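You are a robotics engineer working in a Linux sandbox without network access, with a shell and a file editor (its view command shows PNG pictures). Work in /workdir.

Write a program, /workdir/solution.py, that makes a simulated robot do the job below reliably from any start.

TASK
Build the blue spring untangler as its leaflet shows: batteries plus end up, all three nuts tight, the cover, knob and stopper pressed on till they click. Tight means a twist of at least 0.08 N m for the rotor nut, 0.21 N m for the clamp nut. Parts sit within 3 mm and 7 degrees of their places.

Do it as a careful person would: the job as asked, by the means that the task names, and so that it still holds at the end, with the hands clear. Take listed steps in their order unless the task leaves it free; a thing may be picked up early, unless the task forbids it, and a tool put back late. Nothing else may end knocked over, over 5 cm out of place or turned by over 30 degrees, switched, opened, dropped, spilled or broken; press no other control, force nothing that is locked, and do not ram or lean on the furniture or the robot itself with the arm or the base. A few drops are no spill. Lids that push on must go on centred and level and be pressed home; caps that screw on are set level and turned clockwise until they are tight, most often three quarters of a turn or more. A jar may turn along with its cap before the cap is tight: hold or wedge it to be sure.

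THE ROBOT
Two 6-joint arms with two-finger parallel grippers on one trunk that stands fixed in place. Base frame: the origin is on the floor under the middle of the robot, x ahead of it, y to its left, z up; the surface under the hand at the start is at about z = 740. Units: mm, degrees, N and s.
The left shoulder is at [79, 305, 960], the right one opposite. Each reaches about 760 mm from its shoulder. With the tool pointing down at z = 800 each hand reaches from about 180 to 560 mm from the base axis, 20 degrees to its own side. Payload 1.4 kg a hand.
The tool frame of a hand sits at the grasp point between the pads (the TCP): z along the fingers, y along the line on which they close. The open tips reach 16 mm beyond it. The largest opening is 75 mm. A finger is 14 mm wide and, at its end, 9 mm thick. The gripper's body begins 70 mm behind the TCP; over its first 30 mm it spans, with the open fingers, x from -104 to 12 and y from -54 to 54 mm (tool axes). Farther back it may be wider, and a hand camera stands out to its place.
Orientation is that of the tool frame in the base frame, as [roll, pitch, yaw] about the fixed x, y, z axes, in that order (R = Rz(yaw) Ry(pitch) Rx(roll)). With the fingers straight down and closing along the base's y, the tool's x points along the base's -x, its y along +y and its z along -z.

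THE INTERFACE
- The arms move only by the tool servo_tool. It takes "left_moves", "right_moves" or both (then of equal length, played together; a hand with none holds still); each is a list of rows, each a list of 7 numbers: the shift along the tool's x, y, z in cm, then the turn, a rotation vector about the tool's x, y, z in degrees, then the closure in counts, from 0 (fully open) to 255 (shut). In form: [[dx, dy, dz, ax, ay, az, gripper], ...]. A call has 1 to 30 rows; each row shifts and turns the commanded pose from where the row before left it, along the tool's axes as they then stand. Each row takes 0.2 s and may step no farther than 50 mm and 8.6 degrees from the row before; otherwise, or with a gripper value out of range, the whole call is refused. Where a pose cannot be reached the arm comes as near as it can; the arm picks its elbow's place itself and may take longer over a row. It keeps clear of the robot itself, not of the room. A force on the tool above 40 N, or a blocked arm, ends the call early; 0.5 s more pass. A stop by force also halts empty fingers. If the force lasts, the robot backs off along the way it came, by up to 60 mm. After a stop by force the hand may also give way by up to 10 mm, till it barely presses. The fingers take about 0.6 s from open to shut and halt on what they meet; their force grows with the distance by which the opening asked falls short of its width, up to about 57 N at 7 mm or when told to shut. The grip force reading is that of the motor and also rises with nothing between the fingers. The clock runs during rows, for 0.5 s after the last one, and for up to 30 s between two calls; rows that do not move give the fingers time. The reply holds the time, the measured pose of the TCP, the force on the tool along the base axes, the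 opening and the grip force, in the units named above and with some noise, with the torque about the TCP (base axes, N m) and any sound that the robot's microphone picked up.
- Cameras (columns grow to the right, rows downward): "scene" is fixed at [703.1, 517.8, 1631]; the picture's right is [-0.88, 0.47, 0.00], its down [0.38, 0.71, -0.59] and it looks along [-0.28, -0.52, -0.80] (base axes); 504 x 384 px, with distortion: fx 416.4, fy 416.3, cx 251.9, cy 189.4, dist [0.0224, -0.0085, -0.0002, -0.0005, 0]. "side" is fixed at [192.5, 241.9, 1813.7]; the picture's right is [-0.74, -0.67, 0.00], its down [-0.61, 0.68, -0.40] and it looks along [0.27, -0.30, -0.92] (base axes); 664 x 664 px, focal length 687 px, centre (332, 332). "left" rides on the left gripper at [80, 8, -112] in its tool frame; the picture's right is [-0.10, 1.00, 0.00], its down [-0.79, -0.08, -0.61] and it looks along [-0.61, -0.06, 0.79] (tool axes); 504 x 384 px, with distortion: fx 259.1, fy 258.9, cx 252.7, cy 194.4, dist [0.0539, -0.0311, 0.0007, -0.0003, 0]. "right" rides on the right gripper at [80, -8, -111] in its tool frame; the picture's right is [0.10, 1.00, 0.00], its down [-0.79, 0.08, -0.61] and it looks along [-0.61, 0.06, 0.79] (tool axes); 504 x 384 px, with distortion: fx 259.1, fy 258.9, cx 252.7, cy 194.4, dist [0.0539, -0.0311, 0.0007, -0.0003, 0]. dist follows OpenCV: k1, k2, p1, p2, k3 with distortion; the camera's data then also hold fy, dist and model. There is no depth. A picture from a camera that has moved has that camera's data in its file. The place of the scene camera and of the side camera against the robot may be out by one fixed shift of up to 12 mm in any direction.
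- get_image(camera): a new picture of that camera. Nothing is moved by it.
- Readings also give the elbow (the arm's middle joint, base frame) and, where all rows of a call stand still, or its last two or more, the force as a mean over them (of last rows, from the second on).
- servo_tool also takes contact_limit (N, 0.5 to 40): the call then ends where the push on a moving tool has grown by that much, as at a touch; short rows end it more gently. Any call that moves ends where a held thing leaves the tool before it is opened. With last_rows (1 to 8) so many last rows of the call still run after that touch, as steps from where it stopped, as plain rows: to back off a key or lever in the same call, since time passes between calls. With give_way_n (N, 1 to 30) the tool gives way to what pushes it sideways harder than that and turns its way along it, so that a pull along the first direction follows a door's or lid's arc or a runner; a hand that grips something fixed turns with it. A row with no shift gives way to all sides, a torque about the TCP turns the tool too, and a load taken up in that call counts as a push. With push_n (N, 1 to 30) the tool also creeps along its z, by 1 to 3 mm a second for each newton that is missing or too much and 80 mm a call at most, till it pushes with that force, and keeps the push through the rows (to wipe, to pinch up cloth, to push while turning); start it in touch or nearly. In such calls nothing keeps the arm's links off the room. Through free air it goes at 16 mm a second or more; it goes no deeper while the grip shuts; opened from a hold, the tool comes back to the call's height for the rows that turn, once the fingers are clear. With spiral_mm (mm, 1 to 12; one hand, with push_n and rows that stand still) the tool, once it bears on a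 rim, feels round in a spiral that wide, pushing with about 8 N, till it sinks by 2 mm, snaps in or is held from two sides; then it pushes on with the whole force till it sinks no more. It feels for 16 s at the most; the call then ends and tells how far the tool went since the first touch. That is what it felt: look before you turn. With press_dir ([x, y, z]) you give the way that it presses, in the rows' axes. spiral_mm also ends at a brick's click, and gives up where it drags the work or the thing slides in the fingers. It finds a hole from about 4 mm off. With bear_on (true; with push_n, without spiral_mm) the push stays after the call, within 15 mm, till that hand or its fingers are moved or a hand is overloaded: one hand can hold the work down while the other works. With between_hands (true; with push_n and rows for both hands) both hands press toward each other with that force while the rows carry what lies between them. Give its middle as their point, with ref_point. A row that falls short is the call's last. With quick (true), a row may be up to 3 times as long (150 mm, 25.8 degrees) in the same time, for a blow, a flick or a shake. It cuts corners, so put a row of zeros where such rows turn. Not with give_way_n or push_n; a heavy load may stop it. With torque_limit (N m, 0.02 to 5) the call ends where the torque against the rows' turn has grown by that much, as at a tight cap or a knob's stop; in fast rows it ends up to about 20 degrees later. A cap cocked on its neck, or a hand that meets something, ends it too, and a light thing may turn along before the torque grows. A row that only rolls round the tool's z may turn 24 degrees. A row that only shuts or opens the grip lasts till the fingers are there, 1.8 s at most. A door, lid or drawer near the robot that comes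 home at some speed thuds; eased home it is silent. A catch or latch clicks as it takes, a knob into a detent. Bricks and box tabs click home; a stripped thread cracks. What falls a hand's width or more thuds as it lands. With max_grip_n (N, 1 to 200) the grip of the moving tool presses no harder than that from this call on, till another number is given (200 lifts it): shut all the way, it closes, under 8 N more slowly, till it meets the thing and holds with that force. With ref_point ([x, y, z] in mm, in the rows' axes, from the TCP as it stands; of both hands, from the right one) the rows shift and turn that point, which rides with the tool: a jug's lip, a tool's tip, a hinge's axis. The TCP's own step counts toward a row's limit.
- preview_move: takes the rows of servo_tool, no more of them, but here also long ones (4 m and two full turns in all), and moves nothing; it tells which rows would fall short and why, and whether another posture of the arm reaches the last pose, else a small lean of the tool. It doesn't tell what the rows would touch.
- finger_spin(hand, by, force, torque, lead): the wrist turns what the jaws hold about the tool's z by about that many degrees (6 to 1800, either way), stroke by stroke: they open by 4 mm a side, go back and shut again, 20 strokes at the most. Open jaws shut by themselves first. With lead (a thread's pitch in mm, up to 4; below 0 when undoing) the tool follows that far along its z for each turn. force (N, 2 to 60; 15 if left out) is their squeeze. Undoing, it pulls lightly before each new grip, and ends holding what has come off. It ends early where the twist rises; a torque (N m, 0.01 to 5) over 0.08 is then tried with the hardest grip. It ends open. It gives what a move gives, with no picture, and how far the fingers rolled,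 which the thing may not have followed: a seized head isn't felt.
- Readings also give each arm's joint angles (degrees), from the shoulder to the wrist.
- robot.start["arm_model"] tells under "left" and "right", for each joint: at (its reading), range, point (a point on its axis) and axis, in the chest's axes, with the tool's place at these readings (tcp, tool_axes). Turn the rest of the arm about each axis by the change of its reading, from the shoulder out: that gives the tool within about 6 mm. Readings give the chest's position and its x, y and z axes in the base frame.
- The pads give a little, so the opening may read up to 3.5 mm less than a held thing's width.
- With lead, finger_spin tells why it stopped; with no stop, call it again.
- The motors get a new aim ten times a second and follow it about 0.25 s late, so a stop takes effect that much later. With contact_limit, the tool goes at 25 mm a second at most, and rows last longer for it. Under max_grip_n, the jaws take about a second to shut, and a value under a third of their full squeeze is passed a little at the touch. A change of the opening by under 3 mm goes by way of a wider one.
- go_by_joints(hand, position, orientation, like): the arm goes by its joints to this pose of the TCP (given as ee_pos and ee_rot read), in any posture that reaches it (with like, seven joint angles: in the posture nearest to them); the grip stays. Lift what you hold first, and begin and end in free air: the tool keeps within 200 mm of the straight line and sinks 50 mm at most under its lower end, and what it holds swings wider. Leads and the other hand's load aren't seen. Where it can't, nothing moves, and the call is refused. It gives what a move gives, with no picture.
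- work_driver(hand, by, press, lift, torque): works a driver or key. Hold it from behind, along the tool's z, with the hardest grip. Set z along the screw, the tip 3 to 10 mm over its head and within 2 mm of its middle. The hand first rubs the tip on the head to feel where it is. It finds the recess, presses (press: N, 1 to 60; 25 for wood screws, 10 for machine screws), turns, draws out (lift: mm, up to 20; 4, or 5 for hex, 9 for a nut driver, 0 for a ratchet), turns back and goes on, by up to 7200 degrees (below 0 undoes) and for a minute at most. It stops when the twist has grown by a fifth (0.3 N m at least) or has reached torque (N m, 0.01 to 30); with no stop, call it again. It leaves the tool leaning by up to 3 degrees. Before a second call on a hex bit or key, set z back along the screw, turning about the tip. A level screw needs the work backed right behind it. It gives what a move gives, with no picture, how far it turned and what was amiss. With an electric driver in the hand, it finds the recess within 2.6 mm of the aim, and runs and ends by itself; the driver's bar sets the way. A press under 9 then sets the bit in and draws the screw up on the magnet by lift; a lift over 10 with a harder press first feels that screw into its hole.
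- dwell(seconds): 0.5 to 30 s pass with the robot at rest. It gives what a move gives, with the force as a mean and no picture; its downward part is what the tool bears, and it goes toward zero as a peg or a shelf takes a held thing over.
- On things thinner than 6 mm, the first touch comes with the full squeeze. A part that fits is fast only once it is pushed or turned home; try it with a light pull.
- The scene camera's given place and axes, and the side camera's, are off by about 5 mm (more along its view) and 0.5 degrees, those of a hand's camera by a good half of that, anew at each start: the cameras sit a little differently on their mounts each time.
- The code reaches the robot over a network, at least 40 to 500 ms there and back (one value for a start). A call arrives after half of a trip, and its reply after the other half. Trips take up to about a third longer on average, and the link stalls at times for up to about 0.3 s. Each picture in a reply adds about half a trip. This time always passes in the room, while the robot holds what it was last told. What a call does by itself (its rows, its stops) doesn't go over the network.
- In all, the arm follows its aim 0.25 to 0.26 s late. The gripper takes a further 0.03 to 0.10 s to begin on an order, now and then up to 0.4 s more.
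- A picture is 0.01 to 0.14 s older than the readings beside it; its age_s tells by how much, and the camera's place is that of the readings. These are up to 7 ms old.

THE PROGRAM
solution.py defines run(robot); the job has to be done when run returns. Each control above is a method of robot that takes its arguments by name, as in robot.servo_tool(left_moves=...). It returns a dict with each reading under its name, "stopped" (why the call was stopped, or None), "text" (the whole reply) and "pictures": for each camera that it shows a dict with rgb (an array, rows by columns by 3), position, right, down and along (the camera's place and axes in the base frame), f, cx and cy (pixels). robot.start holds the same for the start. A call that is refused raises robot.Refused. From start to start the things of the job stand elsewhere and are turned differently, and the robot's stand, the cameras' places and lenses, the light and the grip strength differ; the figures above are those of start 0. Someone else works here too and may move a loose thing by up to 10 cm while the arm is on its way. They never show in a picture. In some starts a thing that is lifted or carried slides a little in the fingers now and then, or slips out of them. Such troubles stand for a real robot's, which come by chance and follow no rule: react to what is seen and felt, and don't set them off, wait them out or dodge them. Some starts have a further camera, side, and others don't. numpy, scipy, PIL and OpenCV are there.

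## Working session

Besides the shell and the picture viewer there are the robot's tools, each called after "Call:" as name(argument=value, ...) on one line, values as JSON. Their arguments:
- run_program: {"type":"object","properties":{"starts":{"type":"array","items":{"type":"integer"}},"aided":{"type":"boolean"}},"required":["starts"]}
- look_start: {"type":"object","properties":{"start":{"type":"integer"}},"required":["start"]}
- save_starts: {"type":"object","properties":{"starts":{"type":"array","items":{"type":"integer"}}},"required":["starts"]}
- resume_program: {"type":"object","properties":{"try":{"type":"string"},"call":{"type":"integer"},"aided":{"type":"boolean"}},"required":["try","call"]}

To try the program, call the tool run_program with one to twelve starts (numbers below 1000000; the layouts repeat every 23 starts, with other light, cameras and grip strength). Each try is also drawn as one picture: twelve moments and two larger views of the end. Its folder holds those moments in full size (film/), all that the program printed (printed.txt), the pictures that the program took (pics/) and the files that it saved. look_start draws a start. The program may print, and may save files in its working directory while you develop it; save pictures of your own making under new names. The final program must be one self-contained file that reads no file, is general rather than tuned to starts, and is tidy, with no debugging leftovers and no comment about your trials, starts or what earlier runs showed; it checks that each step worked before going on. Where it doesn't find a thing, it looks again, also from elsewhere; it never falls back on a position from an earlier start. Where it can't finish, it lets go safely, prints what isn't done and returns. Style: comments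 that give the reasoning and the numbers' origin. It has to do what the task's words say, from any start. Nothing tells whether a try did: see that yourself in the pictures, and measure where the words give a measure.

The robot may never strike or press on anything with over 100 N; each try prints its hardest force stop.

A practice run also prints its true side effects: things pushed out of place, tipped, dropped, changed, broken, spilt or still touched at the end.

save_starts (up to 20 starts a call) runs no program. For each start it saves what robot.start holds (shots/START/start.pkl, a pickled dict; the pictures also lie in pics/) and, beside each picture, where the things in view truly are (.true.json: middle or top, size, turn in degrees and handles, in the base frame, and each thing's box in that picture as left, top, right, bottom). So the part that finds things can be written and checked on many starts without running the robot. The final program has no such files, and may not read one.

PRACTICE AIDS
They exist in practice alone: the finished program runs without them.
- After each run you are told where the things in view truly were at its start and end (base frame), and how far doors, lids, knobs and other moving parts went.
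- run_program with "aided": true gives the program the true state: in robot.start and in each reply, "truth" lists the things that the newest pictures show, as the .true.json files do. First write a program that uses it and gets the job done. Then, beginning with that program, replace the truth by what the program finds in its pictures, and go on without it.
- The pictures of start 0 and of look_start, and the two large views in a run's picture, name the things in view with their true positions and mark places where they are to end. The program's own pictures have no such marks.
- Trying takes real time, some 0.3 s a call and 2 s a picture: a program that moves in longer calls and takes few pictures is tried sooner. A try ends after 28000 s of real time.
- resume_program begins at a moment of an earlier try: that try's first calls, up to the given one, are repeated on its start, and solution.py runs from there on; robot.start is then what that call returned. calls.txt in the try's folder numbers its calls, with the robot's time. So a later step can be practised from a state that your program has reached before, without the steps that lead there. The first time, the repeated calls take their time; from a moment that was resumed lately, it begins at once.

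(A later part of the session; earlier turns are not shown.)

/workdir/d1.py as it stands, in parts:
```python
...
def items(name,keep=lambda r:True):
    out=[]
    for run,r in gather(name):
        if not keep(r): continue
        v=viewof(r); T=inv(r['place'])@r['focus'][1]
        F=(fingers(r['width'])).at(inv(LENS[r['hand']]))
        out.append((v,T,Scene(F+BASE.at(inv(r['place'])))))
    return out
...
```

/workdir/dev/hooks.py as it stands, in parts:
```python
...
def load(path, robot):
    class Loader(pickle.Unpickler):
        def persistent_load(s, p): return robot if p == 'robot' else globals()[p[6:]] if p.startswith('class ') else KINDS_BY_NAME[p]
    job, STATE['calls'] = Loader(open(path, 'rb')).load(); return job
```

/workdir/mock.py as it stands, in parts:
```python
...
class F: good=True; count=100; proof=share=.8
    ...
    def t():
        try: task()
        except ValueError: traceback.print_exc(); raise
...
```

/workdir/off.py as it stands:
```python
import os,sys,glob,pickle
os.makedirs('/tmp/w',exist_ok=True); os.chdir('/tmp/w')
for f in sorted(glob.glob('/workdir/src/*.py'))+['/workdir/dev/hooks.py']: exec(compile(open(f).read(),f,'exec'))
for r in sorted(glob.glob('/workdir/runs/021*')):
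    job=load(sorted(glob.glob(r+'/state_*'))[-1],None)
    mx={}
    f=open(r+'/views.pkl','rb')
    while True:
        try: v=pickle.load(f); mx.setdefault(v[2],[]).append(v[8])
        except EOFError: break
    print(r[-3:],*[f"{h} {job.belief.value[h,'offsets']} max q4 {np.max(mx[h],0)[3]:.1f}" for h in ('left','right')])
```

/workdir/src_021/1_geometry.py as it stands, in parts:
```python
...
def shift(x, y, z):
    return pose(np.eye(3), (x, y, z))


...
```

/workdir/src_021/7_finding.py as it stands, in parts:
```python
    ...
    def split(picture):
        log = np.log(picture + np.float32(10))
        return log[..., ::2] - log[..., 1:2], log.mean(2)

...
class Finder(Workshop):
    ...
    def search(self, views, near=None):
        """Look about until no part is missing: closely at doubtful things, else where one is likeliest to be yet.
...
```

```bash
cd /workdir && cat > g4.py <<'E'
import pickle,numpy as np,glob,json
L=pickle.load(open('layouts.pkl','rb'))
print(type(L), len(L))
k=list(L)[0] if isinstance(L,dict) else 0
print(k, str(L[k])[:1500])
E
python3 g4.py; cat mock.py | head -80
```

```text
<class 'dict'> 40
0 (array([[ 9.99999967e-01, -2.55165005e-04,  0.00000000e+00,
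         5.26827752e+02],
       [ 2.55165005e-04,  9.99999967e-01,  0.00000000e+00,
        -1.34129452e+02],
       [ 0.00000000e+00,  0.00000000e+00,  1.00000000e+00,
         7.40000000e+02],
       [ 0.00000000e+00,  0.00000000e+00,  0.00000000e+00,
         1.00000000e+00]]), [{'name': 'battery cell', 'centre': [569.0, 79.0, 765.0], 'size': [25.0, 25.0, 50.0], 'yaw': -48.0, 'tilt': 0, 'foot_top_z': [740.0, 790.0]}, {'name': 'beater peg', 'centre': [530.0, -442.0, 756.0], 'size': [9.0, 9.0, 32.0], 'yaw': 145.0, 'tilt': 0, 'foot_top_z': [740.0, 772.0]}, {'name': 'battery cell', 'centre': [513.0, 144.0, 765.0], 'size': [25.0, 25.0, 50.0], 'yaw': 168.0, 'tilt': 0, 'foot_top_z': [740.0, 790.0]}, {'name': 'beater peg', 'centre': [587.0, -424.0, 756.0], 'size': [9.0, 9.0, 32.0], 'yaw': 83.0, 'tilt': 0, 'foot_top_z': [740.0, 772.0]}, {'name': 'spacer ring', 'centre': [508.0, 216.0, 745.0], 'size': [24.0, 24.0, 10.0], 'yaw': 103.0, 'tilt': 0, 'foot_top_z': [740.0, 750.0]}, {'name': 'beater rotor', 'centre': [367.0, 182.0, 748.0], 'size': [46.0, 45.0, 16.0], 'yaw': 138.0, 'tilt': 0, 'foot_top_z': [740.0, 756.0], 'box': [107, 138, 143, 170]}, {'name': 'untangler drum', 'centre': [467.0, -480.0, 770.0], 'size': [54.0, 58.0, 60.0], 'yaw': 150.0, 'tilt': 0, 'foot_top_z': [740.0, 800.0]}, {'name': 'outlet chute', 'centre': [296.0, -284.0, 754.0], 'size': [26.0, 43.0, 29.0], 'yaw': -169.0, 'tilt': 0, 'foot_top_z': [740.0, 769.
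"""whole logic against a perfect robot, vision stubbed"""
import os,sys,time,pickle,glob,traceback
for f in sorted(glob.glob('src/*.py')): exec(compile(open(f).read(),f,'exec'))
np.set_printoptions(precision=1,suppress=True,linewidth=170)
L=pickle.load(open('layouts.pkl','rb'))
KN={'battery cell':CELL,'beater peg':PEG,'spacer ring':SPACER,'beater rotor':ROTOR,'untangler drum':DRUM,'outlet chute':SLIDE,'spring cup':BIN,'drum plate':PLATE,'feed hopper':HOPPER,'battery cover':COVER,'speed knob':DIAL,'rotor nut':ROTOR_NUT,'clamp nut':CLAMP_NUT}
def true_base(s):
    x,y=L[s][0][:2,3];return shift(535.4 if x<560 else 585.4,round((y-8-54.5)/50)*50+54.5,740)
def true_pose(t):
    k=KN[t['name']];R=Rz(t['yaw']+(0 if k is CLAMP_NUT else 90))
    if t['tilt']>10: return shift(*t['centre'][:2],740)@R@k.rests[1]
    return shift(*t['centre'][:2],t['foot_top_z'][0])@R
class Robot:
    class Refused(Exception): pass
    def __init__(s,n):
        s.start=pickle.load(open(f'shots/{n}/start.pkl','rb')); s.t=0; s.T={h:Arm.reading(type('x',(),dict(hand=h)),s.start) for h in ('left','right')}
        s.lens={h:inv(s.T[h])@camera_pose(s.start['pictures'][h]) for h in s.T}; s.w=dict(left=75,right=75); s.thing=0; s.heard=None; s.calls=0; s.tq=0
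    def reply(s):
        r=dict(stopped=None,text='',heard=s.heard,time_s=s.t); s.calls+=1
        for h,T in s.T.items(): r.update({h+'_ee_pos':T[:3,3],h+'_ee_rot':Rotation.from_matrix(T[:3,:3]).as_euler('xyz',degrees=True),h+'_width':s.w[h],h+'_ft_torque':[0,0,s.tq]})
        return r
    def servo_tool(s,max_grip_n=200,**k):
        for name,rows in k.items():
            h=name[:-6]; assert 0<len(rows)<=30
            for r in rows:
                assert norm(np.array(r[:3]))<=5 and norm(np.array(r[3:6]))<=8.6 and 0<=r[6]<=255, r
                s.T[h]=s.T[h]@twist(np.r_[np.array(r[:3])*10,np.radians(r[3:6])]); s.w[h]=s.thing if r[6]==255 else 75*(1-r[6]/255)
            s.t+=.2*len(rows)+.8
        return s.reply()
    def go_by_joints(s,hand,position,orientation,like):
        s.T[hand]=pose(Rotation.from_euler('xyz',orientation,degrees=True).as_matrix(),position); s.t+=1.2; return s.reply()
    def get_image(s,camera):
        p=dict(s.start['pictures'][camera]); s.t+=.5
        if camera in s.T: T=s.T[camera]@s.lens[camera]; p.update(position=T[:3,3],right=T[:3,0],down=T[:3,1],along=T[:3,2])
        return dict(pictures={camera:p})
class F: good=True; count=100; proof=share=.8
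Arm.STIFFNESS=Arm.STIFFNESS*1e3
Workshop.observe=lambda *a,**k: F
Finder.prepare=lambda s,v: v
def wrapm(cls,name,before=None,after=None):
    f=getattr(cls,name)
    def g(self,*a,**k):
        if before: before(self,*a)
        r=f(self,*a,**k)
        if after: after(self,*a)
        return r
    setattr(cls,name,g)
wrapm(Job,'take',lambda s,p,c: setattr(s.robot,'thing',c.width-1))
wrapm(Job,'pull_base',lambda s: (setattr(s.robot,'thing',45),print(' pull_base')))
wrapm(Wrench,'grip',lambda s,*a: setattr(s.shop.robot,'thing',s.step.kind.widths[0]-1))
wrapm(Wrench,'tighten',lambda s: setattr(s.shop.robot,'tq',.45))
wrapm(Job,'press',lambda s,*a: setattr(s.robot,'heard','snap'),lambda s,*a: setattr(s.robot,'heard',None))
def ins(s,step,seat):
    pass
wrapm(Job,'insert',None,ins)
_b=Job.bear
def bear(s,T,*a):
    _b(s,T,*a)
    for st in s.steps:
        if st.kind is s.focus.kind and norm((T-st.seat)[:2,3])<5 and not st.part: _b(s,up(st.seat[2,3]-T[2,3]+7*bool(st.pitch))@T,[1,1])
Job.bear=bear
def setd(s,T,o): s._p=s.focus
def setd2(s,T,o):
    if lean(s._p.T)<10: s._p.T=shift(*s._p.T[:3,3])@Rz(bearing(s._p.T[:,0]))
wrapm(Job,'set_down',setd,setd2)
def inspect(s,part):
    views=[]
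    for e in ((55,40),(35,50)): views.append(s.visit(part.points()[::12],e,(170,220,280,340),views))
    return part
Finder.inspect=inspect
_i=Setback.__init__
Setback.__init__=lambda s,*a:(_i(s,*a),print('  SETBACK',*a,[f.name for f in traceback.extract_stack()[-6:-1]],flush=True))[0]
def persist(self,task,done,tries,_p=Job.persist):
    def t():
        try: task()
        except ValueError: traceback.print_exc(); raise
    return _p(self,t,done,tries)
Job.persist=persist
for n in map(int,sys.argv[1:]):
    r=Robot(n); B=true_base(n); t0=time.time()
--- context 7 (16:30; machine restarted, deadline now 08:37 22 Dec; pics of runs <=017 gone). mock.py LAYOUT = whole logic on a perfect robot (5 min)
```

```bash
cd /workdir && sed -n 80,110p mock.py; cat > g4.py <<'E'
from lib import *
L=pickle.load(open('layouts.pkl','rb'))
def true_base(s):
    x,y=L[s][0][:2,3];return shift(535.4 if x<560 else 585.4,round((y-8-54.5)/50)*50+54.5,740)
for s in range(23):
    B=true_base(s)
    print(s,[(t['name'],(np.array(t['centre'])-B[:3,3]).round().astype(int).tolist(),t['foot_top_z'][0]-740,t['tilt']) for t in L[s][1] if t['foot_top_z'][0]>741.5 or t['tilt']>3], len(L[s][1]))
E
python3 g4.py
```

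```text
    r=Robot(n); B=true_base(n); t0=time.time()
    def survey(s):
        s.belief.reset('base',B,spread(1,.1)); s.parts=[Part(KN[t['name']],inv(B)@true_pose(t)) for t in L[n][1]]+[Part(STOPPER,shift(-200,-370,0))]; s.surveyed=True
    Finder.survey=survey; Job.spot_base=lambda *a: None
    run(r); print(n,f'sim {r.t:.0f}s calls {r.calls} cpu {time.time()-t0:.0f}',flush=True)
0 [] 16
1 [('rotor nut', [-137, -130, 18], 9.0, 0)] 16
2 [] 16
3 [] 16
4 [('beater peg', [67, -182, 25], 9.0, 3)] 16
5 [('beater peg', [98, -330, 4], -2.0, 90), ('feed hopper', [-70, -290, 17], -21.0, 69)] 16
6 [] 16
7 [] 16
8 [] 16
9 [('outlet chute', [-121, -234, 23], 9.0, 0)] 16
10 [('feed hopper', [-31, -110, 18], -19.0, 68)] 16
11 [('feed hopper', [-164, -148, 30], 9.0, 0)] 16
12 [] 16
13 [('beater peg', [-13, -116, 25], 9.0, 2), ('rotor nut', [-116, -108, 18], 9.0, 0)] 16
14 [('outlet chute', [94, -270, 13], -6.0, 69)] 16
15 [('feed hopper', [-18, -172, 17], -21.0, 69)] 16
16 [('rotor nut', [-89, -244, 18], 9.0, 0)] 16
17 [('beater peg', [-143, -168, 25], 9.0, 0)] 16
18 [] 16
19 [] 16
20 [] 16
21 [('feed hopper', [41, -184, 30], 9.0, 0)] 16
22 [('feed hopper', [-1, -146, 30], 9.0, 0)] 16
```

```bash
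cd /workdir && grep -h "prove" runs/02*/log.txt | awk '{ for(i=1;i<=NF;i++) if($i ~ /^0\.[0-9][0-9]$/){s=$i;break}; print s, $0}' | python3 -c "
import sys,re
rows=[]
for l in sys.stdin:
    s=float(l.split()[0]); m=re.search(r'err \[(.*?)\]',l)
    if not m: continue
    e=[float(x) for x in m.group(1).split()]
    d=(e[0]**2+e[1]**2+e[2]**2)**.5
    if s>0.5 and (d>9 or s<0.7): print(round(d),l.strip()[:170])
" | sort -k2,2r | head -120
```

```text
10 0.89   32   122s     prove drum 0.89 [ -71.6 -344.1    2.9] lean 0.7 yaw -122.3 | err [-3.3 -9.2  2.7] true tilt 0 yaw -120
10 0.85  721  1923s     prove drum 0.85 [ -70.1 -343.9    2.9] lean 1.0 yaw -119.2 | err [-4.  -8.6  2.7] true tilt 0 yaw -120
12 0.82   19    51s     prove drum 0.82 [  14.5 -239.6   -3.4] lean 0.5 yaw -87.7 | err [  3.  -11.4  -3.6] true tilt 0 yaw -87
12 0.81   21    62s     prove drum 0.81 [  49.1 -251.6   -3.2] lean 0.4 yaw -163.5 | err [  0.3 -11.2  -3.4] true tilt 0 yaw -164
34 0.81   30   108s     prove battery 0.81 [ 37.3 177.    0.3] lean 0.4 yaw -1.9 | err [-29.7  16.2   0.3] true tilt 0 yaw -45
10 0.80   20    57s     prove drum 0.80 [  13.3 -288.8   -4. ] lean 0.6 yaw 154.3 | err [ 0.8 -8.6 -4.2] true tilt 0 yaw 150
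13 0.74   19    51s     prove speed knob 0.74 [ 31.  358.5  12.9] lean 90.0 yaw 153.1 | err [-8.2 -9.8  3.9] true tilt 0 yaw 139
18 0.70   20    57s     prove peg 0.70 [  70.7 -195.8   -2. ] lean 0.1 yaw 0.3 | err [  4.1 -13.3 -10.9] true tilt 3 yaw -145
2 0.69   26    96s     prove rotor nut 0.69 [ -18.5 -343.1   -0.1] lean 0.2 yaw -0.5 | err [ 1.9 -0.5 -0.1] true tilt 0 yaw 10
2 0.69  701  1889s     prove clamp nut 0.69 [ 51.6 296.1   1.2] lean 0.6 yaw -2.5 | err [1.8 0.6 1.6] true tilt 0 yaw -13
3 0.69   20    55s     prove cup 0.69 [-114.   300.5    0.2] lean 0.1 yaw -53.7 | err [-1.6  2.  -0.6] true tilt 0 yaw 125
4 0.69   22    82s     prove chute 0.69 [-225.9 -226.8   -0.3] lean 0.1 yaw 113.9 | err [-2.4  3.7 -0.5] true tilt 0 yaw 114
4 0.69  575  1821s     prove cup 0.69 [-157.2  275.3    0.5] lean 1.6 yaw 155.2 | err [-3.4  2.1 -0.3] true tilt 0 yaw -24
5 0.69   22    78s     prove clamp nut 0.69 [-171.   223.3   -1.1] lean 0.1 yaw 0.4 | err [-0.6  4.8 -0.7] true tilt 0 yaw -1
7 0.69   19    62s     prove chute 0.69 [ -76.  -308.6   -0.4] lean 1.0 yaw 8.3 | err [ 1.4 -6.4 -0.7] true tilt 0 yaw 8
1 0.68   20    65s     prove clamp nut 0.68 [-168.9  189.    -0. ] lean 0.2 yaw 1.0 | err [-0.5  0.5  0.3] true tilt 0 yaw 105
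2 0.68  305   785s     prove rotor nut 0.68 [ -81.6 -291.4    0.4] lean 0.1 yaw -0.7 | err [-1.3 -1.3  0.4] true tilt 0 yaw 94
2 0.68  577  1627s     prove cup 0.68 [-132.   206.8    0.1] lean 0.5 yaw 86.0 | err [-2.3  0.5 -0.6] true tilt 0 yaw 85
3 0.68   24    83s     prove cup 0.68 [ 33.8 366.8   3.5] lean 1.0 yaw 106.1 | err [ 0.2 -0.   2.7] true tilt 0 yaw -74
9 0.68 1058  2800s     prove hopper 0.68 [ -70.5 -362.9   -0.9] lean 1.1 yaw -0.4 | err [-8.4 -2.6 -1. ] true tilt 0 yaw -15
10 0.67 1052  2652s     prove hopper 0.67 [ 138.9 -255.3   -1.9] lean 0.7 yaw -2.7 | err [-1.3 -9.7 -1.9] true tilt 0 yaw 111
11 0.67   21    62s     prove hopper 0.67 [   1.7 -153.4    2.3] lean 0.6 yaw -3.7 | err [ 3.2 -8.  -6.7] true tilt 0 yaw -63
217 0.67   25   106s     prove clamp nut 0.67 [29.  30.1 23.4] lean 90.0 yaw -1.3 | err [206.7  65.   15.4] true tilt 0 yaw 165
6 0.67   73   242s      prove battery 0.67 [ -4.7 354.9   0.6] lean 0.2 yaw 2.0 | err [-4.2  4.4  0.6] true tilt 0 yaw -52
1 0.66   24    97s     prove cup 0.66 [-104.8  200.9    0.2] lean 0.1 yaw 100.1 | err [-0.4  0.5 -0.5] true tilt 0 yaw 101
2 0.66   21    72s     prove hopper 0.66 [ 136.6 -253.7   -0.4] lean 0.2 yaw -0.3 | err [ 1.  -2.1 -0.4] true tilt 0 yaw 111
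4 0.66   29   104s     prove hopper 0.66 [-155.5 -322.1   -0.5] lean 0.5 yaw 2.9 | err [ 3.  -1.8 -0.5] true tilt 0 yaw -1
4 0.66   31   110s     prove chute 0.66 [-242.1 -202.9    0.2] lean 0.8 yaw -79.4 | err [ 1.2 -3.6 -0.1] true tilt 0 yaw -80
117 0.65  841  2676s     prove clamp nut 0.65 [29.8 20.7 23.6] lean 90.2 yaw -177.7 | err [  36.1  -22.6 -109.4] true tilt 0 yaw 171
2 0.65   20    59s     prove peg 0.65 [-225.  -100.3    0.1] lean 0.0 yaw -1.4 | err [-1.6 -0.8  0.2] true tilt 0 yaw 14
5 0.65   20    61s     prove hopper 0.65 [  -4.7 -192.6   -2.5] lean 0.5 yaw -2.2 | err [ 0.7 -4.3 -2.5] true tilt 0 yaw -39
7 0.65   21    85s     prove clamp nut 0.65 [-186.8  145.7   -0.2] lean 0.0 yaw 0.3 | err [-1.4  7.2  0.2] true tilt 0 yaw 74
8 0.65   21    85s     prove clamp nut 0.65 [-187.1  146.8   -0.3] lean 0.0 yaw 0.4 | err [-1.7  8.3  0.1] true tilt 0 yaw 74
2 0.64   20    57s     prove spacer 0.64 [151.1 314.7  -0.1] lean 0.0 yaw -0.6 | err [-0.5  2.2 -0.2] true tilt 0 yaw -71
2 0.64   22    77s     prove cup 0.64 [ 35.1 366.4   1.7] lean 1.5 yaw 106.0 | err [ 1.3 -0.6  1. ] true tilt 0 yaw -74
3 0.64   19    62s     prove hopper 0.64 [ -18.7 -121.5   12.3] lean 68.6 yaw 141.0 | err [-2.4  0.3  2. ] true tilt 68 yaw 152
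1 0.63   20    55s     prove hopper 0.63 [-208.4  -61.3    0.2] lean 0.6 yaw 1.4 | err [ 1.2 -0.8  0.2] true tilt 0 yaw -180
181 0.63   20    55s     prove peg 0.63 [-256.  -133.2    4.3] lean 90.0 yaw 20.0 | err [  0.7 180.6 -11.7] true tilt 0 yaw -94
220 0.63   23    99s     prove clamp nut 0.63 [29.6 37.5 23.4] lean 90.1 yaw -179.1 | err [207.4  72.3  15.4] true tilt 0 yaw 165
5 0.63   20    61s     prove hopper 0.63 [  -4.3 -192.9   -2.8] lean 0.3 yaw -0.6 | err [ 1.1 -4.5 -2.8] true tilt 0 yaw -39
5 0.63   20    61s     prove hopper 0.63 [  -4.5 -192.7   -2.5] lean 0.6 yaw -2.4 | err [ 0.9 -4.4 -2.5] true tilt 0 yaw -39
524 0.63   20    57s     prove plate 0.63 [-199.6  288.4   -0.1] lean 0.7 yaw -178.5 | err [-230.2  470.9    0.4] true tilt 0 yaw 103
7 0.63   30   102s     prove rotor nut 0.63 [-105.7 -319.3    0.1] lean 0.1 yaw -0.9 | err [-2.3 -6.8  0.1] true tilt 0 yaw -45
3 0.62   20    55s     prove hopper 0.62 [-207.9  -61.2    1.5] lean 1.1 yaw -12.8 | err [ 1.9 -0.8  1.5] true tilt 0 yaw -180
300 0.62   21    62s     prove peg 0.62 [233.4 184.4   4. ] lean 89.9 yaw 59.6 | err [152.7 257.5 -12. ] true tilt 0 yaw 47
4 0.62   20    65s     prove cup 0.62 [-179.2  308.     0.1] lean 0.2 yaw 9.4 | err [-0.9  3.4 -0.7] true tilt 0 yaw 8
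434 0.62   21    62s     prove chute 0.62 [ -9.  113.8  36.1] lean 68.8 yaw 6.3 | err [156.8 403.6  27.1] true tilt 0 yaw -18
1 0.61   20    55s     prove chute 0.61 [-113.5  196.5   -0.3] lean 0.9 yaw 22.2 | err [ 0.9  0.2 -0.6] true tilt 0 yaw 22
2 0.61  332   891s     prove rotor nut 0.61 [ 77.  -48.5   0.3] lean 0.3 yaw 1.2 | err [-0.3 -2.   0.3] true tilt 0 yaw 151
2 0.61  332   891s     prove rotor nut 0.61 [ 77.2 -48.5   0.2] lean 0.3 yaw 1.1 | err [-0.1 -1.9  0.2] true tilt 0 yaw 151
5 0.61   20    65s     prove cup 0.61 [-179.6  309.    -0.2] lean 0.4 yaw -170.3 | err [-1.2  4.4 -1. ] true tilt 0 yaw 8
6 0.61   71   236s      prove battery 0.61 [ -4.8 355.2   0.9] lean 0.1 yaw 1.6 | err [-3.9  4.4  0.9] true tilt 0 yaw -52
2 0.60   31   139s     prove hopper 0.60 [ -17.7 -123.3   11.4] lean 68.6 yaw 141.1 | err [-0.9 -0.7  1.1] true tilt 68 yaw 152
247 0.60   23    99s     prove clamp nut 0.60 [29.8 97.6 23.1] lean 90.6 yaw -178.7 | err [207.5 132.4  15. ] true tilt 0 yaw 165
5 0.60   22    78s     prove drum 0.60 [ 176.8 -284.9   -0.4] lean 0.6 yaw -83.6 | err [ 3.  -4.1 -0.6] true tilt 0 yaw 18
12 0.59   21    62s     prove battery 0.59 [ -4.8 245.5   0.7] lean 0.2 yaw -0.6 | err [-0.3 11.9  0.7] true tilt 0 yaw 156
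3 0.59  500  1400s     prove cup 0.59 [ 32.6 372.3   1.5] lean 0.2 yaw -74.2 | err [2.1 2.3 0.8] true tilt 0 yaw -74
3 0.59  593  1576s     prove cup 0.59 [-163.6  309.6   20.5] lean 88.6 yaw 176.7 | err [-0.6  2.6  1.9] true tilt 0 yaw 8
7 0.59   29   104s     prove chute 0.59 [-239.6 -205.     0.3] lean 0.5 yaw -80.5 | err [ 3.8 -5.7 -0. ] true tilt 0 yaw -80
107 0.58  841  2676s     prove clamp nut 0.58 [32.8  9.2 39.5] lean 90.6 yaw -178.6 | err [ 39.2 -34.1 -93.6] true tilt 0 yaw 171
143 0.58  841  2676s     prove clamp nut 0.58 [ 28.7 114.2  13.5] lean 90.3 yaw 176.2 | err [  35.    69.9 -119.5] true tilt 0 yaw 171
19 0.58   24    97s     prove battery cover 0.58 [128.4 345.7   0. ] lean 0.9 yaw 128.1 | err [-11.4  15.1  -0.3] true tilt 0 yaw -52
2 0.58   20    61s     prove cup 0.58 [-105.2  202.1    0.8] lean 0.1 yaw 99.6 | err [-0.8  1.5  0. ] true tilt 0 yaw 101
6 0.58  597  1547s     prove cup 0.58 [-99.6 227.3  21.2] lean 88.9 yaw 177.0 | err [-4.6  3.7  2.5] true tilt 0 yaw -168
208 0.57   20    61s     prove clamp nut 0.57 [  8.4 -84.3   2.4] lean 0.0 yaw -0.2 | err [ 180.8 -102.8    2.8] true tilt 0 yaw 103
3 0.57   20    61s     prove cup 0.57 [-109.1  217.6   21. ] lean 89.1 yaw -103.6 | err [-1.5 -0.9  2.3] true tilt 0 yaw 101
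525 0.57   21    62s     prove peg 0.57 [215.1 199.5   4.1] lean 90.1 yaw -130.1 | err [252.9 460.  -11.9] true tilt 0 yaw 69
408 0.56   19    62s     prove peg 0.56 [221.2 178.1   3.8] lean 90.0 yaw 131.0 | err [307.4 268.7 -12.3] true tilt 0 yaw 168
489 0.56   20    61s     prove chute 0.56 [-177.8  244.7    8.6] lean 69.0 yaw -156.7 | err [ 40.5 486.9  -0.5] true tilt 0 yaw 114
116 0.55  850  2734s      prove clamp nut 0.55 [31.6  4.7 30.9] lean 90.8 yaw 178.4 | err [  37.7  -39.4 -102.2] true tilt 0 yaw 171
116 0.55  850  2734s     prove clamp nut 0.55 [31.6  4.7 30.9] lean 90.8 yaw 178.4 | err [  37.7  -39.4 -102.2] true tilt 0 yaw 171
504 0.55   20    61s     prove peg 0.55 [206.1 184.7   4.3] lean 90.1 yaw -123.0 | err [164.1 476.  -11.8] true tilt 0 yaw 173
113 0.54  332   891s     prove rotor nut 0.54 [ -4.7 -26.4  74.5] lean 0.2 yaw -0.3 | err [-82.   20.2  74.5] true tilt 0 yaw 151
269 0.53   20    68s     prove rotor 0.53 [114.6  76.5  -0.1] lean 0.0 yaw 169.6 | err [ -17.  -268.    -0.2] true tilt 0 yaw -18
3 0.53  752  2098s     prove clamp nut 0.53 [-245.7 -121.7    0.2] lean 0.8 yaw 0.2 | err [-2.7 -0.6  0.6] true tilt 0 yaw -47
385 0.53   23    99s     prove chute 0.53 [ 259.7 -120.5    8.1] lean 69.3 yaw 119.9 | err [370.  106.6 -10.1] true tilt 0 yaw 4
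407 0.52   20    68s     prove plate 0.52 [119.7  73.7   0. ] lean 0.1 yaw 138.0 | err [ 26.1 406.2   0.5] true tilt 0 yaw -84
7 0.52  640  1643s     prove cup 0.52 [-103.3  309.5   17.1] lean 90.4 yaw -55.0 | err [-6.4 -1.  -2. ] true tilt 0 yaw 125
138 0.51  850  2734s      prove clamp nut 0.51 [ 29.8 103.2  13.5] lean 89.7 yaw -7.0 | err [  35.9   58.1 -119.5] true tilt 0 yaw 171
138 0.51  850  2734s     prove clamp nut 0.51 [ 29.8 103.2  13.5] lean 89.7 yaw -7.0 | err [  35.9   58.1 -119.5] true tilt 0 yaw 171
193 0.51   20    57s     prove clamp nut 0.51 [ -6.5 120.1  30.7] lean 90.0 yaw -81.3 | err [ -55.6 -183.8   22.7] true tilt 0 yaw -13
```

```bash
cd /workdir && grep -n "SETBACK" runs/021*/log.txt | cut -c1-170; for r in 138 140; do grep -n -B8 -A3 "stays" runs/021_start$r/log.txt | cut -c1-200 | head -70; done
```

```text
runs/021_start138/log.txt:64:  26   104s   SETBACK there is no place to look from
runs/021_start138/log.txt:65:  26   104s   SETBACK there is no place to look from
runs/021_start138/log.txt:803: 590  1591s    SETBACK the peg is not to be made out in the hand
runs/021_start138/log.txt:846: 625  1688s    SETBACK the right arm stays 17 mm from where it is sent
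runs/021_start138/log.txt:850: 631  1702s    SETBACK the right arm stays 33 mm from where it is sent
runs/021_start138/log.txt:1436:1058  2934s    SETBACK the right arm was stopped: stopped in row 17 (right hand): the held thing left the tool; the commanded pose is now t
runs/021_start138/log.txt:1467:1092  3008s    SETBACK the right arm was stopped: stopped in row 17 (right hand): the held thing left the tool; the commanded pose is now t
runs/021_start140/log.txt:367: 215   582s    SETBACK the spacer is not to be made out in the hand
runs/021_start140/log.txt:509: 314   840s    SETBACK the right arm stays 16 mm from where it is sent
runs/021_start140/log.txt:513: 321   858s    SETBACK the right arm stays 27 mm from where it is sent
runs/021_start140/log.txt:517: 327   871s    SETBACK the right arm stays 14 mm from where it is sent
runs/021_start146/log.txt:56:  24    88s   SETBACK there is no place to look from
runs/021_start146/log.txt:133:  74   234s   SETBACK the left arm was stopped: stopped in row 9 (left hand): the held thing left the tool; the commanded pose is now the me
runs/021_start146/log.txt:136:  77   240s   SETBACK the battery has slipped from the fingers
runs/021_start146/log.txt:317: 199   535s   SETBACK the left arm was stopped: stopped in row 12 (left hand): the held thing left the tool; the commanded pose is now the m
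runs/021_start146/log.txt:320: 201   537s   SETBACK the spacer has slipped from the fingers
runs/021_start147/log.txt:67:  31   137s   SETBACK there is no place to look from
runs/021_start147/log.txt:1216: 841  2676s   SETBACK no grip on the clamp nut
runs/021_start148/log.txt:54:  23    89s   SETBACK there is no place to look from
runs/021_start148/log.txt:55:  23    89s   SETBACK there is no place to look from
runs/021_start149/log.txt:804: 587  1518s    SETBACK the cup is not where it was
runs/021_start149/log.txt:1034: 744  1904s   SETBACK the plate is not where it was
runs/021_start149/log.txt:1341: 978  2617s    SETBACK the fingers did not close right on the clamp nut
runs/021_start149/log.txt:1366: 994  2660s    SETBACK the right arm was stopped: stopped in row 13 (right hand): the held thing left the tool; the commanded pose is now t
runs/021_start155/log.txt:1296: 935  2690s    SETBACK the clamp nut does not run down
runs/021_start155/log.txt:1368:1126  3054s    SETBACK the clamp nut does not get tight
runs/021_start157/log.txt:72:  35   126s   SETBACK the battery is not where it was
runs/021_start157/log.txt:161:  96   265s    SETBACK the left arm was stopped: stopped in row 9 (left hand): the held thing left the tool; the commanded pose is now the m
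runs/021_start157/log.txt:164:  98   266s   SETBACK the battery has slipped from the fingers
runs/021_start157/log.txt:1013: 693  1724s    SETBACK the right arm was stopped: stopped in row 19 (right hand): the held thing left the tool; the commanded pose is now t
runs/021_start157/log.txt:1016: 696  1731s   SETBACK the plate has slipped from the fingers
runs/021_start160/log.txt:52:  27   110s   SETBACK there is no place to look from
runs/021_start160/log.txt:53:  27   110s   SETBACK there is no place to look from
838- 617  1667s     settle calls 1 miss 1.0 sag [-1. -1. -1.  1. -0.  1.]
839- 618  1667s     r base ok  sh 0.90 pr 0.84 n 502 d 278 dx [-0.2  0.6 -0.7  0.   0.1  0.2] sd [0.7 1.4 0.7 0.2 0.2 0.2]
840- 618  1667s     r part ok  sh 1.00 pr 0.94 n 54 d 171 dx [-0.1 -0.  -0.  -0.1 -0.1  0. ] sd [0.6 0.6 0.7 0.4 0.4 0.1] -> [-168.6  100.2    0.1] lean 0.1 yaw 2.0 | err [-1.9  0.9  0.2] true tilt 0 
841- 619  1669s   grip 0 w 7.4 force 44.7
842- 620  1673s     settle calls 1 miss 1.6 sag [ 0. -1. -2.  1. -0.  0.]
843- 621  1673s     r base ok  sh 0.83 pr 0.76 n 853 d 302 dx [ 0.7 -1.2 -0.9  0.1  0.4 -0.2] sd [1.  1.9 0.9 0.2 0.2 0.3]
844- 621  1673s     r part ok  sh 1.00 pr 0.96 n 39 d 171 dx [ 0.1 -0.2  0.1 -0.2 -0.1  0. ] sd [1.6 1.4 1.5 1.5 1.7 1. ] -> [-169.6   99.4   45.3] lean 0.5 yaw 2.0 | err [-1.9  1.2  0.4] true tilt 1 
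845- 621  1673s  insert peg 
846: 625  1688s    SETBACK the right arm stays 17 mm from where it is sent
847- 625  1688s  recover
848- 626  1690s   park left 
849- 627  1690s   put_away
850: 631  1702s    SETBACK the right arm stays 33 mm from where it is sent
851- 631  1702s  recover
852- 632  1703s   park left 
853- 633  1704s   put_away
501- 307   823s   travel right   [ 17.7  56.3  37.3  84.  -11.7 -97.4] miss 6.7
502- 307   823s   watch  
503- 308   829s    travel left  [-40.   16.5 133.  -35.6  -1.2  57. ] miss 3.3
504- 308   829s   align  3.0
505- 309   829s      l base ok  sh 0.84 pr 0.76 n 669 d 344 dx [-1.2 -2.1 -2.  -0.3  0.2  0.3] sd [1.4 1.5 1.4 0.3 0.3 0.3]
506- 309   829s      l part ok  sh 0.77 pr 0.68 n 105 d 307 dx [-0.3 -1.1 -0.3  1.1  0.1 -0.1] sd [1.2 2.3 1.4 1.6 0.7 0.7] -> [  7.8   2.2 138.1] lean 1.6 yaw -0.1 | err [-1.8 -1.7 -0. ] true tilt 2 
507- 310   829s      r base ok  sh 0.80 pr 0.72 n 521 d 276 dx [-1.7 -1.   0.9 -0.3  0.7  0.3] sd [1.3 1.5 0.7 0.3 0.3 0.3]
508- 310   829s      r part ok  sh 0.74 pr 0.58 n 319 d 158 dx [ 0.   0.1 -0.4 -0.2 -0.   0. ] sd [0.3 0.8 0.5 0.9 0.5 0.6] -> [  8.5   1.9 137.8] lean 1.9 yaw -0.4 | err [-1.  -2.  -0.3] true tilt 2 
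509: 314   840s    SETBACK the right arm stays 16 mm from where it is sent
510- 314   840s  recover
511- 316   846s   park left 
512- 317   847s   put_away
513: 321   858s    SETBACK the right arm stays 27 mm from where it is sent
514- 321   858s  recover
515- 322   859s   park left 
516- 323   860s   put_away
517: 327   871s    SETBACK the right arm stays 14 mm from where it is sent
518- 327   871s  recover
519- 328   872s   park left 
520- 329   872s   put_away
```

```bash
cd /workdir && python3 off.py; python3 -c "
import pickle
s=pickle.load(open('shots/0/start.pkl','rb'))
for j in s['arm_model']['right']['joints'] if 'joints' in s['arm_model']['right'] else s['arm_model']['right'].items(): print(j)
"
```

```text
138 left [-0.4  0.6 -0.3  3.3  0.7 -2.8] max q4 57.9 right [-0.8  0.5 -0.3  4.9  0.7  1.4] max q4 77.7
140 left [-0.8 -0.1  0.3  1.5  0.6 -2.4] max q4 61.4 right [-1.5  0.3  0.2  3.6  1.2 -0.1] max q4 82.4
142 left [-1.5 -0.4 -0.  -2.   1.8  0.5] max q4 75.0 right [-0.7  0.2  0.   0.3 -1.6 -0.7] max q4 71.8
146 left [ 0.2  0.3 -0.2  1.5  1.2  3. ] max q4 71.8 right [ 0.1 -0.   0.2  0.3  0.4  2.5] max q4 84.4
147 left [-0.2  0.5 -0.4  0.4  2.2 -1. ] max q4 73.7 right [ 0.4  0.3 -0.2 -0.8  0.4  3.7] max q4 63.5
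148 left [ 0.4  0.   0.2  0.3 -0.4 -0.6] max q4 57.4 right [-0.7 -0.   0.3  0.   1.1 -0.4] max q4 82.5
149 left [-1.1 -0.   0.   0.  -0.1  4.1] max q4 54.8 right [-0.1  0.8 -0.6  3.2 -4.   0.6] max q4 82.5
153 left [ 1.3  0.9 -0.2  3.9 -0.  -2.4] max q4 74.2 right [ 1.5  0.1  0.1  0.4 -1.3  0.2] max q4 70.6
155 left [ 1.8  0.3  0.4  2.9 -0.7  0.5] max q4 65.7 right [ 1.2  0.2 -0.1  0.3 -0.9 -2.3] max q4 74.7
157 left [-0.5 -0.1 -0.2 -0.8 -0.5  0.2] max q4 66.0 right [-1.9 -0.2  0.4  0.6  1.8  0.2] max q4 73.2
160 left [-0.9  0.5 -0.6 -0.8 -1.  -4.6] max q4 80.1 right [-1.7  0.3  0.1  1.9  0.4 -0.2] max q4 72.3
('at', [7.61, 2.2, 0.0, 93.99, 82.36, 89.23, 7.52])
('range', [[-148.0, 173.0], [-88.0, 118.0], [0.0, 0.0], [2.0, 175.0], [-88.0, 88.0], [2.0, 178.0], [-118.0, 118.0]])
('point', [[60.0, -300.0, -40.9], [79.8, -297.3, 0.0], [79.8, -297.3, 0.0], [89.8, -296.0, 263.8], [337.7, -262.9, 297.1], [378.7, -257.4, 224.1], [340.4, -262.0, 187.8]])
('axis', [[0.0, 0.0, 1.0], [-0.1325, 0.9912, 0.0], [0.0, 0.0, 0.0], [-0.1325, 0.9912, 0.0], [-0.1325, 0.9912, 0.0], [-0.9909, -0.1325, -0.0254], [0.0234, 0.0166, -0.9996]])
('slides', [False, False, False, False, False, False, False])
('tcp', [299.5, -259.9, 55.8])
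('tool_axes', [[-0.9997, -0.0017, -0.0235], [-0.0021, 0.9999, 0.0166], [0.0234, 0.0166, -0.9996]])
```

```bash
cd /workdir && sed -n 620,634p runs/021_start138/calls.txt | cut -c1-400; sed -n 780,803p runs/021_start138/log.txt | cut -c1-190;  sed -n 853,900p runs/021_start138/log.txt | cut -c1-190
```

```text
620 1672.8 s servo_tool
621 1673.0 s get_image
622 1680.8 s servo_tool
623 1683.4 s servo_tool
624 1686.0 s servo_tool
625 1688.5 s servo_tool
626 1689.5 s go_by_joints
627 1690.5 s go_by_joints
628 1694.5 s servo_tool
629 1697.1 s servo_tool
630 1699.7 s servo_tool
631 1702.2 s servo_tool
632 1703.2 s go_by_joints
633 1704.3 s go_by_joints
634 1707.7 s servo_tool
 573  1555s     settle calls 1 miss 1.9 sag [ 1. -2. -3.  1. -0. -1.]
 574  1555s     r part ok  sh 1.00 pr 0.96 n 49 d 185 dx [ 0.1 -0.2  0.3 -0.3  0.1 -0. ] sd [1.1 1.5 1.  0.5 0.5 0.3] -> [  -3.3 -301.4    0.2] lean 0.3 yaw -1.1 | err [-1.3 -6.3  0.3] true 
 575  1558s     settle calls 1 miss 1.1 sag [ 1. -1. -4.  1. -0.  0.]
 576  1558s     r part ok  sh 1.00 pr 0.95 n 54 d 171 dx [-0.5 -1.1  0.3 -0.2  0.1 -0.1] sd [1.  1.3 0.9 0.5 0.5 0.3] -> [  -3.5 -301.5    0.3] lean 0.5 yaw -1.1 | err [-1.5 -6.4  0.4] true 
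 577  1562s     settle calls 1 miss 0.3 sag [ 1. -2. -3.  1. -1.  0.]
 578  1564s   grip 0 w 7.5 force 28.4
 579  1567s     settle calls 1 miss 1.5 sag [ 1. -2. -4.  2. -1. -0.]
 580  1567s     r part ok  sh 1.00 pr 0.97 n 38 d 171 dx [ 0.2  0.1  0.6  0.1  0.1 -0. ] sd [2.  0.8 1.5 1.  2.  1. ] -> [  -3.8 -301.6   44.7] lean 0.5 yaw -1.2 | err [-1.7 -5.5  0.7] true 
 580  1567s  insert peg 
 582  1578s      settle calls 2 miss 1.9 sag [  1.  -0. -10.   5.  -0.   1.]
 582  1578s   travel right   [17.  49.2 42.3 76.3 12.7 61.3] miss 1.9
 582  1578s   watch  
 583  1580s    travel left  [-61.2  22.  108.5  -8.5  30.9   6.7] miss 2.2
 583  1580s   align  3.0
 584  1580s      l base ok  sh 0.85 pr 0.78 n 432 d 348 dx [-0.1 -0.1  0.4 -0.1  0.1 -0. ] sd [1.8 1.7 1.1 0.2 0.2 0.3]
 584  1580s      l part ok  sh 1.00 pr 0.99 n 20 d 305 dx [-2.2  0.2  1.8  0.   0.3 -0.1] sd [2.3 1.6 1.6 0.8 1.9 1.1] -> [ -1.3 -18.4 159.1] lean 0.6 yaw 90.3 | err [ 1.1 -2.3  0.2] true ti
 585  1580s      r base ok  sh 0.92 pr 0.81 n 672 d 313 dx [ 0.1  0.8  1.7 -0.1  0.2  0. ] sd [1.8 1.8 0.7 0.3 0.3 0.4]
 585  1580s      r part ok  sh 0.88 pr 0.85 n 43 d 168 dx [-0.8  0.3 -0.6  0.1  0.2 -0. ] sd [0.9 0.4 0.8 0.7 1.7 1. ] -> [ -1.8 -18.5 158.7] lean 0.3 yaw 90.3 | err [ 0.7 -2.2 -0.3] true ti
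 588  1591s     settle calls 3 miss 1.3 sag [ 0.  1. -5.  1.  0. -0.]
 588  1591s   align  1.5
 589  1591s      l base ok  sh 0.86 pr 0.79 n 433 d 347 dx [-0.4 -0.  -0.3  0.   0.1 -0. ] sd [0.9 0.9 0.3 0.1 0.2 0.2]
 589  1591s      l part BAD sh 0.78 pr 0.75 n 18 d 318 dx [ 1.  -0.3  0.6 -0.1 -0.2  0.1] sd [1.6 1.  0.9 0.7 1.2 1.1] -> [  1.3 -16.1  90.2] lean 0.3 yaw 90.7 | err [-0.3 -3.  -0.7] true ti
 590  1591s      r base ok  sh 0.85 pr 0.76 n 734 d 251 dx [-1.4 -0.8 -0.8 -0.2  0.2 -0. ] sd [1.  1.6 0.7 0.2 0.2 0.3]
 590  1591s    SETBACK the peg is not to be made out in the hand
 633  1704s   put_away
 634  1708s      settle calls 1 miss 2.8 sag [ -1.   2. -12.  12.   1.   1.]
 635  1708s      r base ok  sh 0.81 pr 0.72 n 800 d 360 dx [ 4.5  1.4  2.6 -0.1  0.1  0.2] sd [1.6 2.2 0.8 0.3 0.3 0.4]
 635  1708s      r part ok  sh 0.92 pr 0.87 n 39 d 171 dx [-0.4 -0.2  0.1 -0.3  0.4 -0. ] sd [0.7 0.7 0.9 1.  1.  1. ] -> [ 40.7  -3.6 207.5] lean 14.6 yaw 70.8 | err [ 1.1  0.4 -0. ] true t
 635  1708s    set_down  24.4
 636  1716s        settle calls 1 miss 2.6 sag [-1. -0. -5.  5.  1.  1.]
 636  1716s     travel right   [ 41.7  27.  106.6  25.6  -1.1  -2.9] miss 2.6
 637  1716s       r base ok  sh 0.82 pr 0.75 n 897 d 305 dx [-0.7 -0.7 -2.1  0.2  0.6 -0.3] sd [1.7 1.9 1.2 0.3 0.3 0.3]
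 637  1716s       r part ok  sh 1.00 pr 0.96 n 39 d 171 dx [ 0.2  0.3 -0.1  0.3 -0.2 -0. ] sd [1.2 1.1 1.3 1.3 1.5 1. ] -> [-167.4   97.4   50.7] lean 0.6 yaw 0.3 | err [-1.5  1.5  0.7] true
 638  1720s       settle calls 1 miss 1.1 sag [-1. -1. -2.  3.  1.  1.]
 639  1722s     bear   [-171.7   98.2   -0.1] lean 0.2 yaw 0.2 w 7.4 F [-0.9, -1.0, 0.8]
 639  1722s     let_go 24.4
 641  1724s      grip 24 w 24.4 force 0.0
 642  1728s        settle calls 1 miss 1.6 sag [-0. -2. -1.  1.  1.  1.]
 643  1733s   park right 
 645  1738s   travel right  [ 20.4   0.6  98.2  50.   -2.4 -77.6] miss 2.3
 646  1738s     r base ok  sh 0.83 pr 0.75 n 608 d 439 dx [-27.2   4.6  -1.1  -0.3   0.1  -0.5] sd [15.1 15.1  1.2  0.3  0.3  2. ]
 646  1738s  inspect peg
 647  1743s   travel right  [ 41.4  27.7 108.3  20.   -5.8 -20.4] miss 3.1
 648  1743s     r base ok  sh 0.86 pr 0.80 n 753 d 314 dx [-2.6  1.7 -1.8  0.2  0.   0.2] sd [1.8 2.  1.2 0.3 0.3 0.4]
 649  1748s   travel right  [ 32.6  17.  130.9   4.9  33.9  73. ] miss 3.3
 650  1748s     r base ok  sh 0.85 pr 0.79 n 151 d 185 dx [-0.3 -1.1 -1.6  0.4  0.1 -0.3] sd [1.4 1.7 1.2 0.3 0.3 0.4]
 650  1748s     prove peg 0.88 [-170.9   96.3    1.8] lean 0.2 yaw -3.3 | err [-1.   0.4  1.8] true tilt 0 yaw -80
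 650  1748s  plan peg peg peg right cost 3 46/10>50/10 open 24/24 tcp [ 0.6  0.8 38. ] final True cpu 256
 650  1748s  take peg 
 652  1756s      settle calls 2 miss 1.0 sag [-1. -1. -1.  1.  0.  0.]
 652  1756s   travel right   [42.  31.4 99.7 33.4 -0.   3.1] miss 1.0
 653  1756s     r base ok  sh 0.80 pr 0.71 n 752 d 297 dx [-2.2  0.5 -2.2  0.1  0.5 -0.1] sd [1.3 1.9 1.3 0.3 0.3 0.4]
 653  1756s     r part ok  sh 1.00 pr 0.94 n 40 d 210 dx [ 0.3  0.8  0.   0.  -0.  -0. ] sd [2.5 2.6 0.8 0.5 0.5 0.1] -> [-170.5   97.1    0. ] lean 0.0 yaw -3.3 | err [-1.3  1.3  0.1] true 
 654  1760s     settle calls 1 miss 2.3 sag [-1. -2. -1.  0.  0.  1.]
 655  1760s     r base ok  sh 0.85 pr 0.77 n 629 d 282 dx [-0.2  0.3 -1.   0.3  0.2  0.1] sd [0.7 0.8 0.8 0.2 0.2 0.2]
 655  1760s     r part ok  sh 1.00 pr 0.94 n 46 d 187 dx [ 0.1  0.1  0.1 -0.  -0.  -0. ] sd [0.6 0.7 0.7 0.5 0.5 0.1] -> [-170.4   97.1    0.1] lean 0.0 yaw -3.3 | err [-1.3  1.3  0.1] true 
 656  1763s     settle calls 1 miss 0.6 sag [-1. -2. -1.  1.  1.  1.]
 657  1763s     r base ok  sh 0.90 pr 0.81 n 506 d 271 dx [-0.7  0.5 -0.4  0.2  0.   0.1] sd [0.6 0.8 0.7 0.2 0.2 0.2]
 657  1763s     r part ok  sh 1.00 pr 0.94 n 51 d 172 dx [-0.3  0.1  0.2 -0.   0.  -0. ] sd [0.5 0.6 0.7 0.5 0.4 0.1] -> [-170.4   97.2    0.2] lean 0.1 yaw -3.3 | err [-1.4  1.3  0.2] true 
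 658  1765s   grip 0 w 7.7 force 30.3
 659  1769s     settle calls 1 miss 0.6 sag [-1. -2. -2.  3.  2.  2.]
 660  1769s     r base ok  sh 0.79 pr 0.70 n 757 d 295 dx [ 0.1 -0.7 -0.2 -0.1  0.1 -0.1] sd [0.8 1.2 0.9 0.2 0.2 0.2]
 660  1769s     r part ok  sh 1.00 pr 0.95 n 36 d 172 dx [ 0.1  0.2 -0.   0.1  0.  -0. ] sd [1.4 1.6 1.5 1.7 1.5 1. ] -> [-169.1   96.9   44. ] lean 0.4 yaw -3.5 | err [-1.1  0.9  0. ] true 
 660  1769s  insert peg 
 661  1775s      settle calls 1 miss 1.4 sag [-1. -0. -6.  4.  1.  3.]
 661  1775s   travel right   [18.3 53.6 37.1 75.8  4.7 30.3] miss 1.4
 661  1775s   watch  
 662  1781s    travel left  [-51.6  14.9 120.1 -18.3  10.3  -7.7] miss 2.1
 662  1781s   align  3.0
 663  1781s      l base ok  sh 0.85 pr 0.79 n 447 d 348 dx [ 0.8 -2.   0.4 -0.1  0.   0.1] sd [1.6 1.8 1.1 0.3 0.3 0.3]
 663  1781s      l part ok  sh 1.00 pr 0.99 n 26 d 307 dx [-1.8 -2.1 -0.3 -0.5  0.4 -0. ] sd [1.7 1.9 1.7 1.6 1.4 1.1] -> [ -3.9 -17.6 149.3] lean 0.9 yaw 0.3 | err [ 0.7 -0.9  1.4] true til
 664  1781s      r base ok  sh 0.79 pr 0.70 n 803 d 310 dx [ 2.3  0.1  1.  -0.2  0.2  0.2] sd [1.4 1.5 0.7 0.3 0.3 0.3]
```

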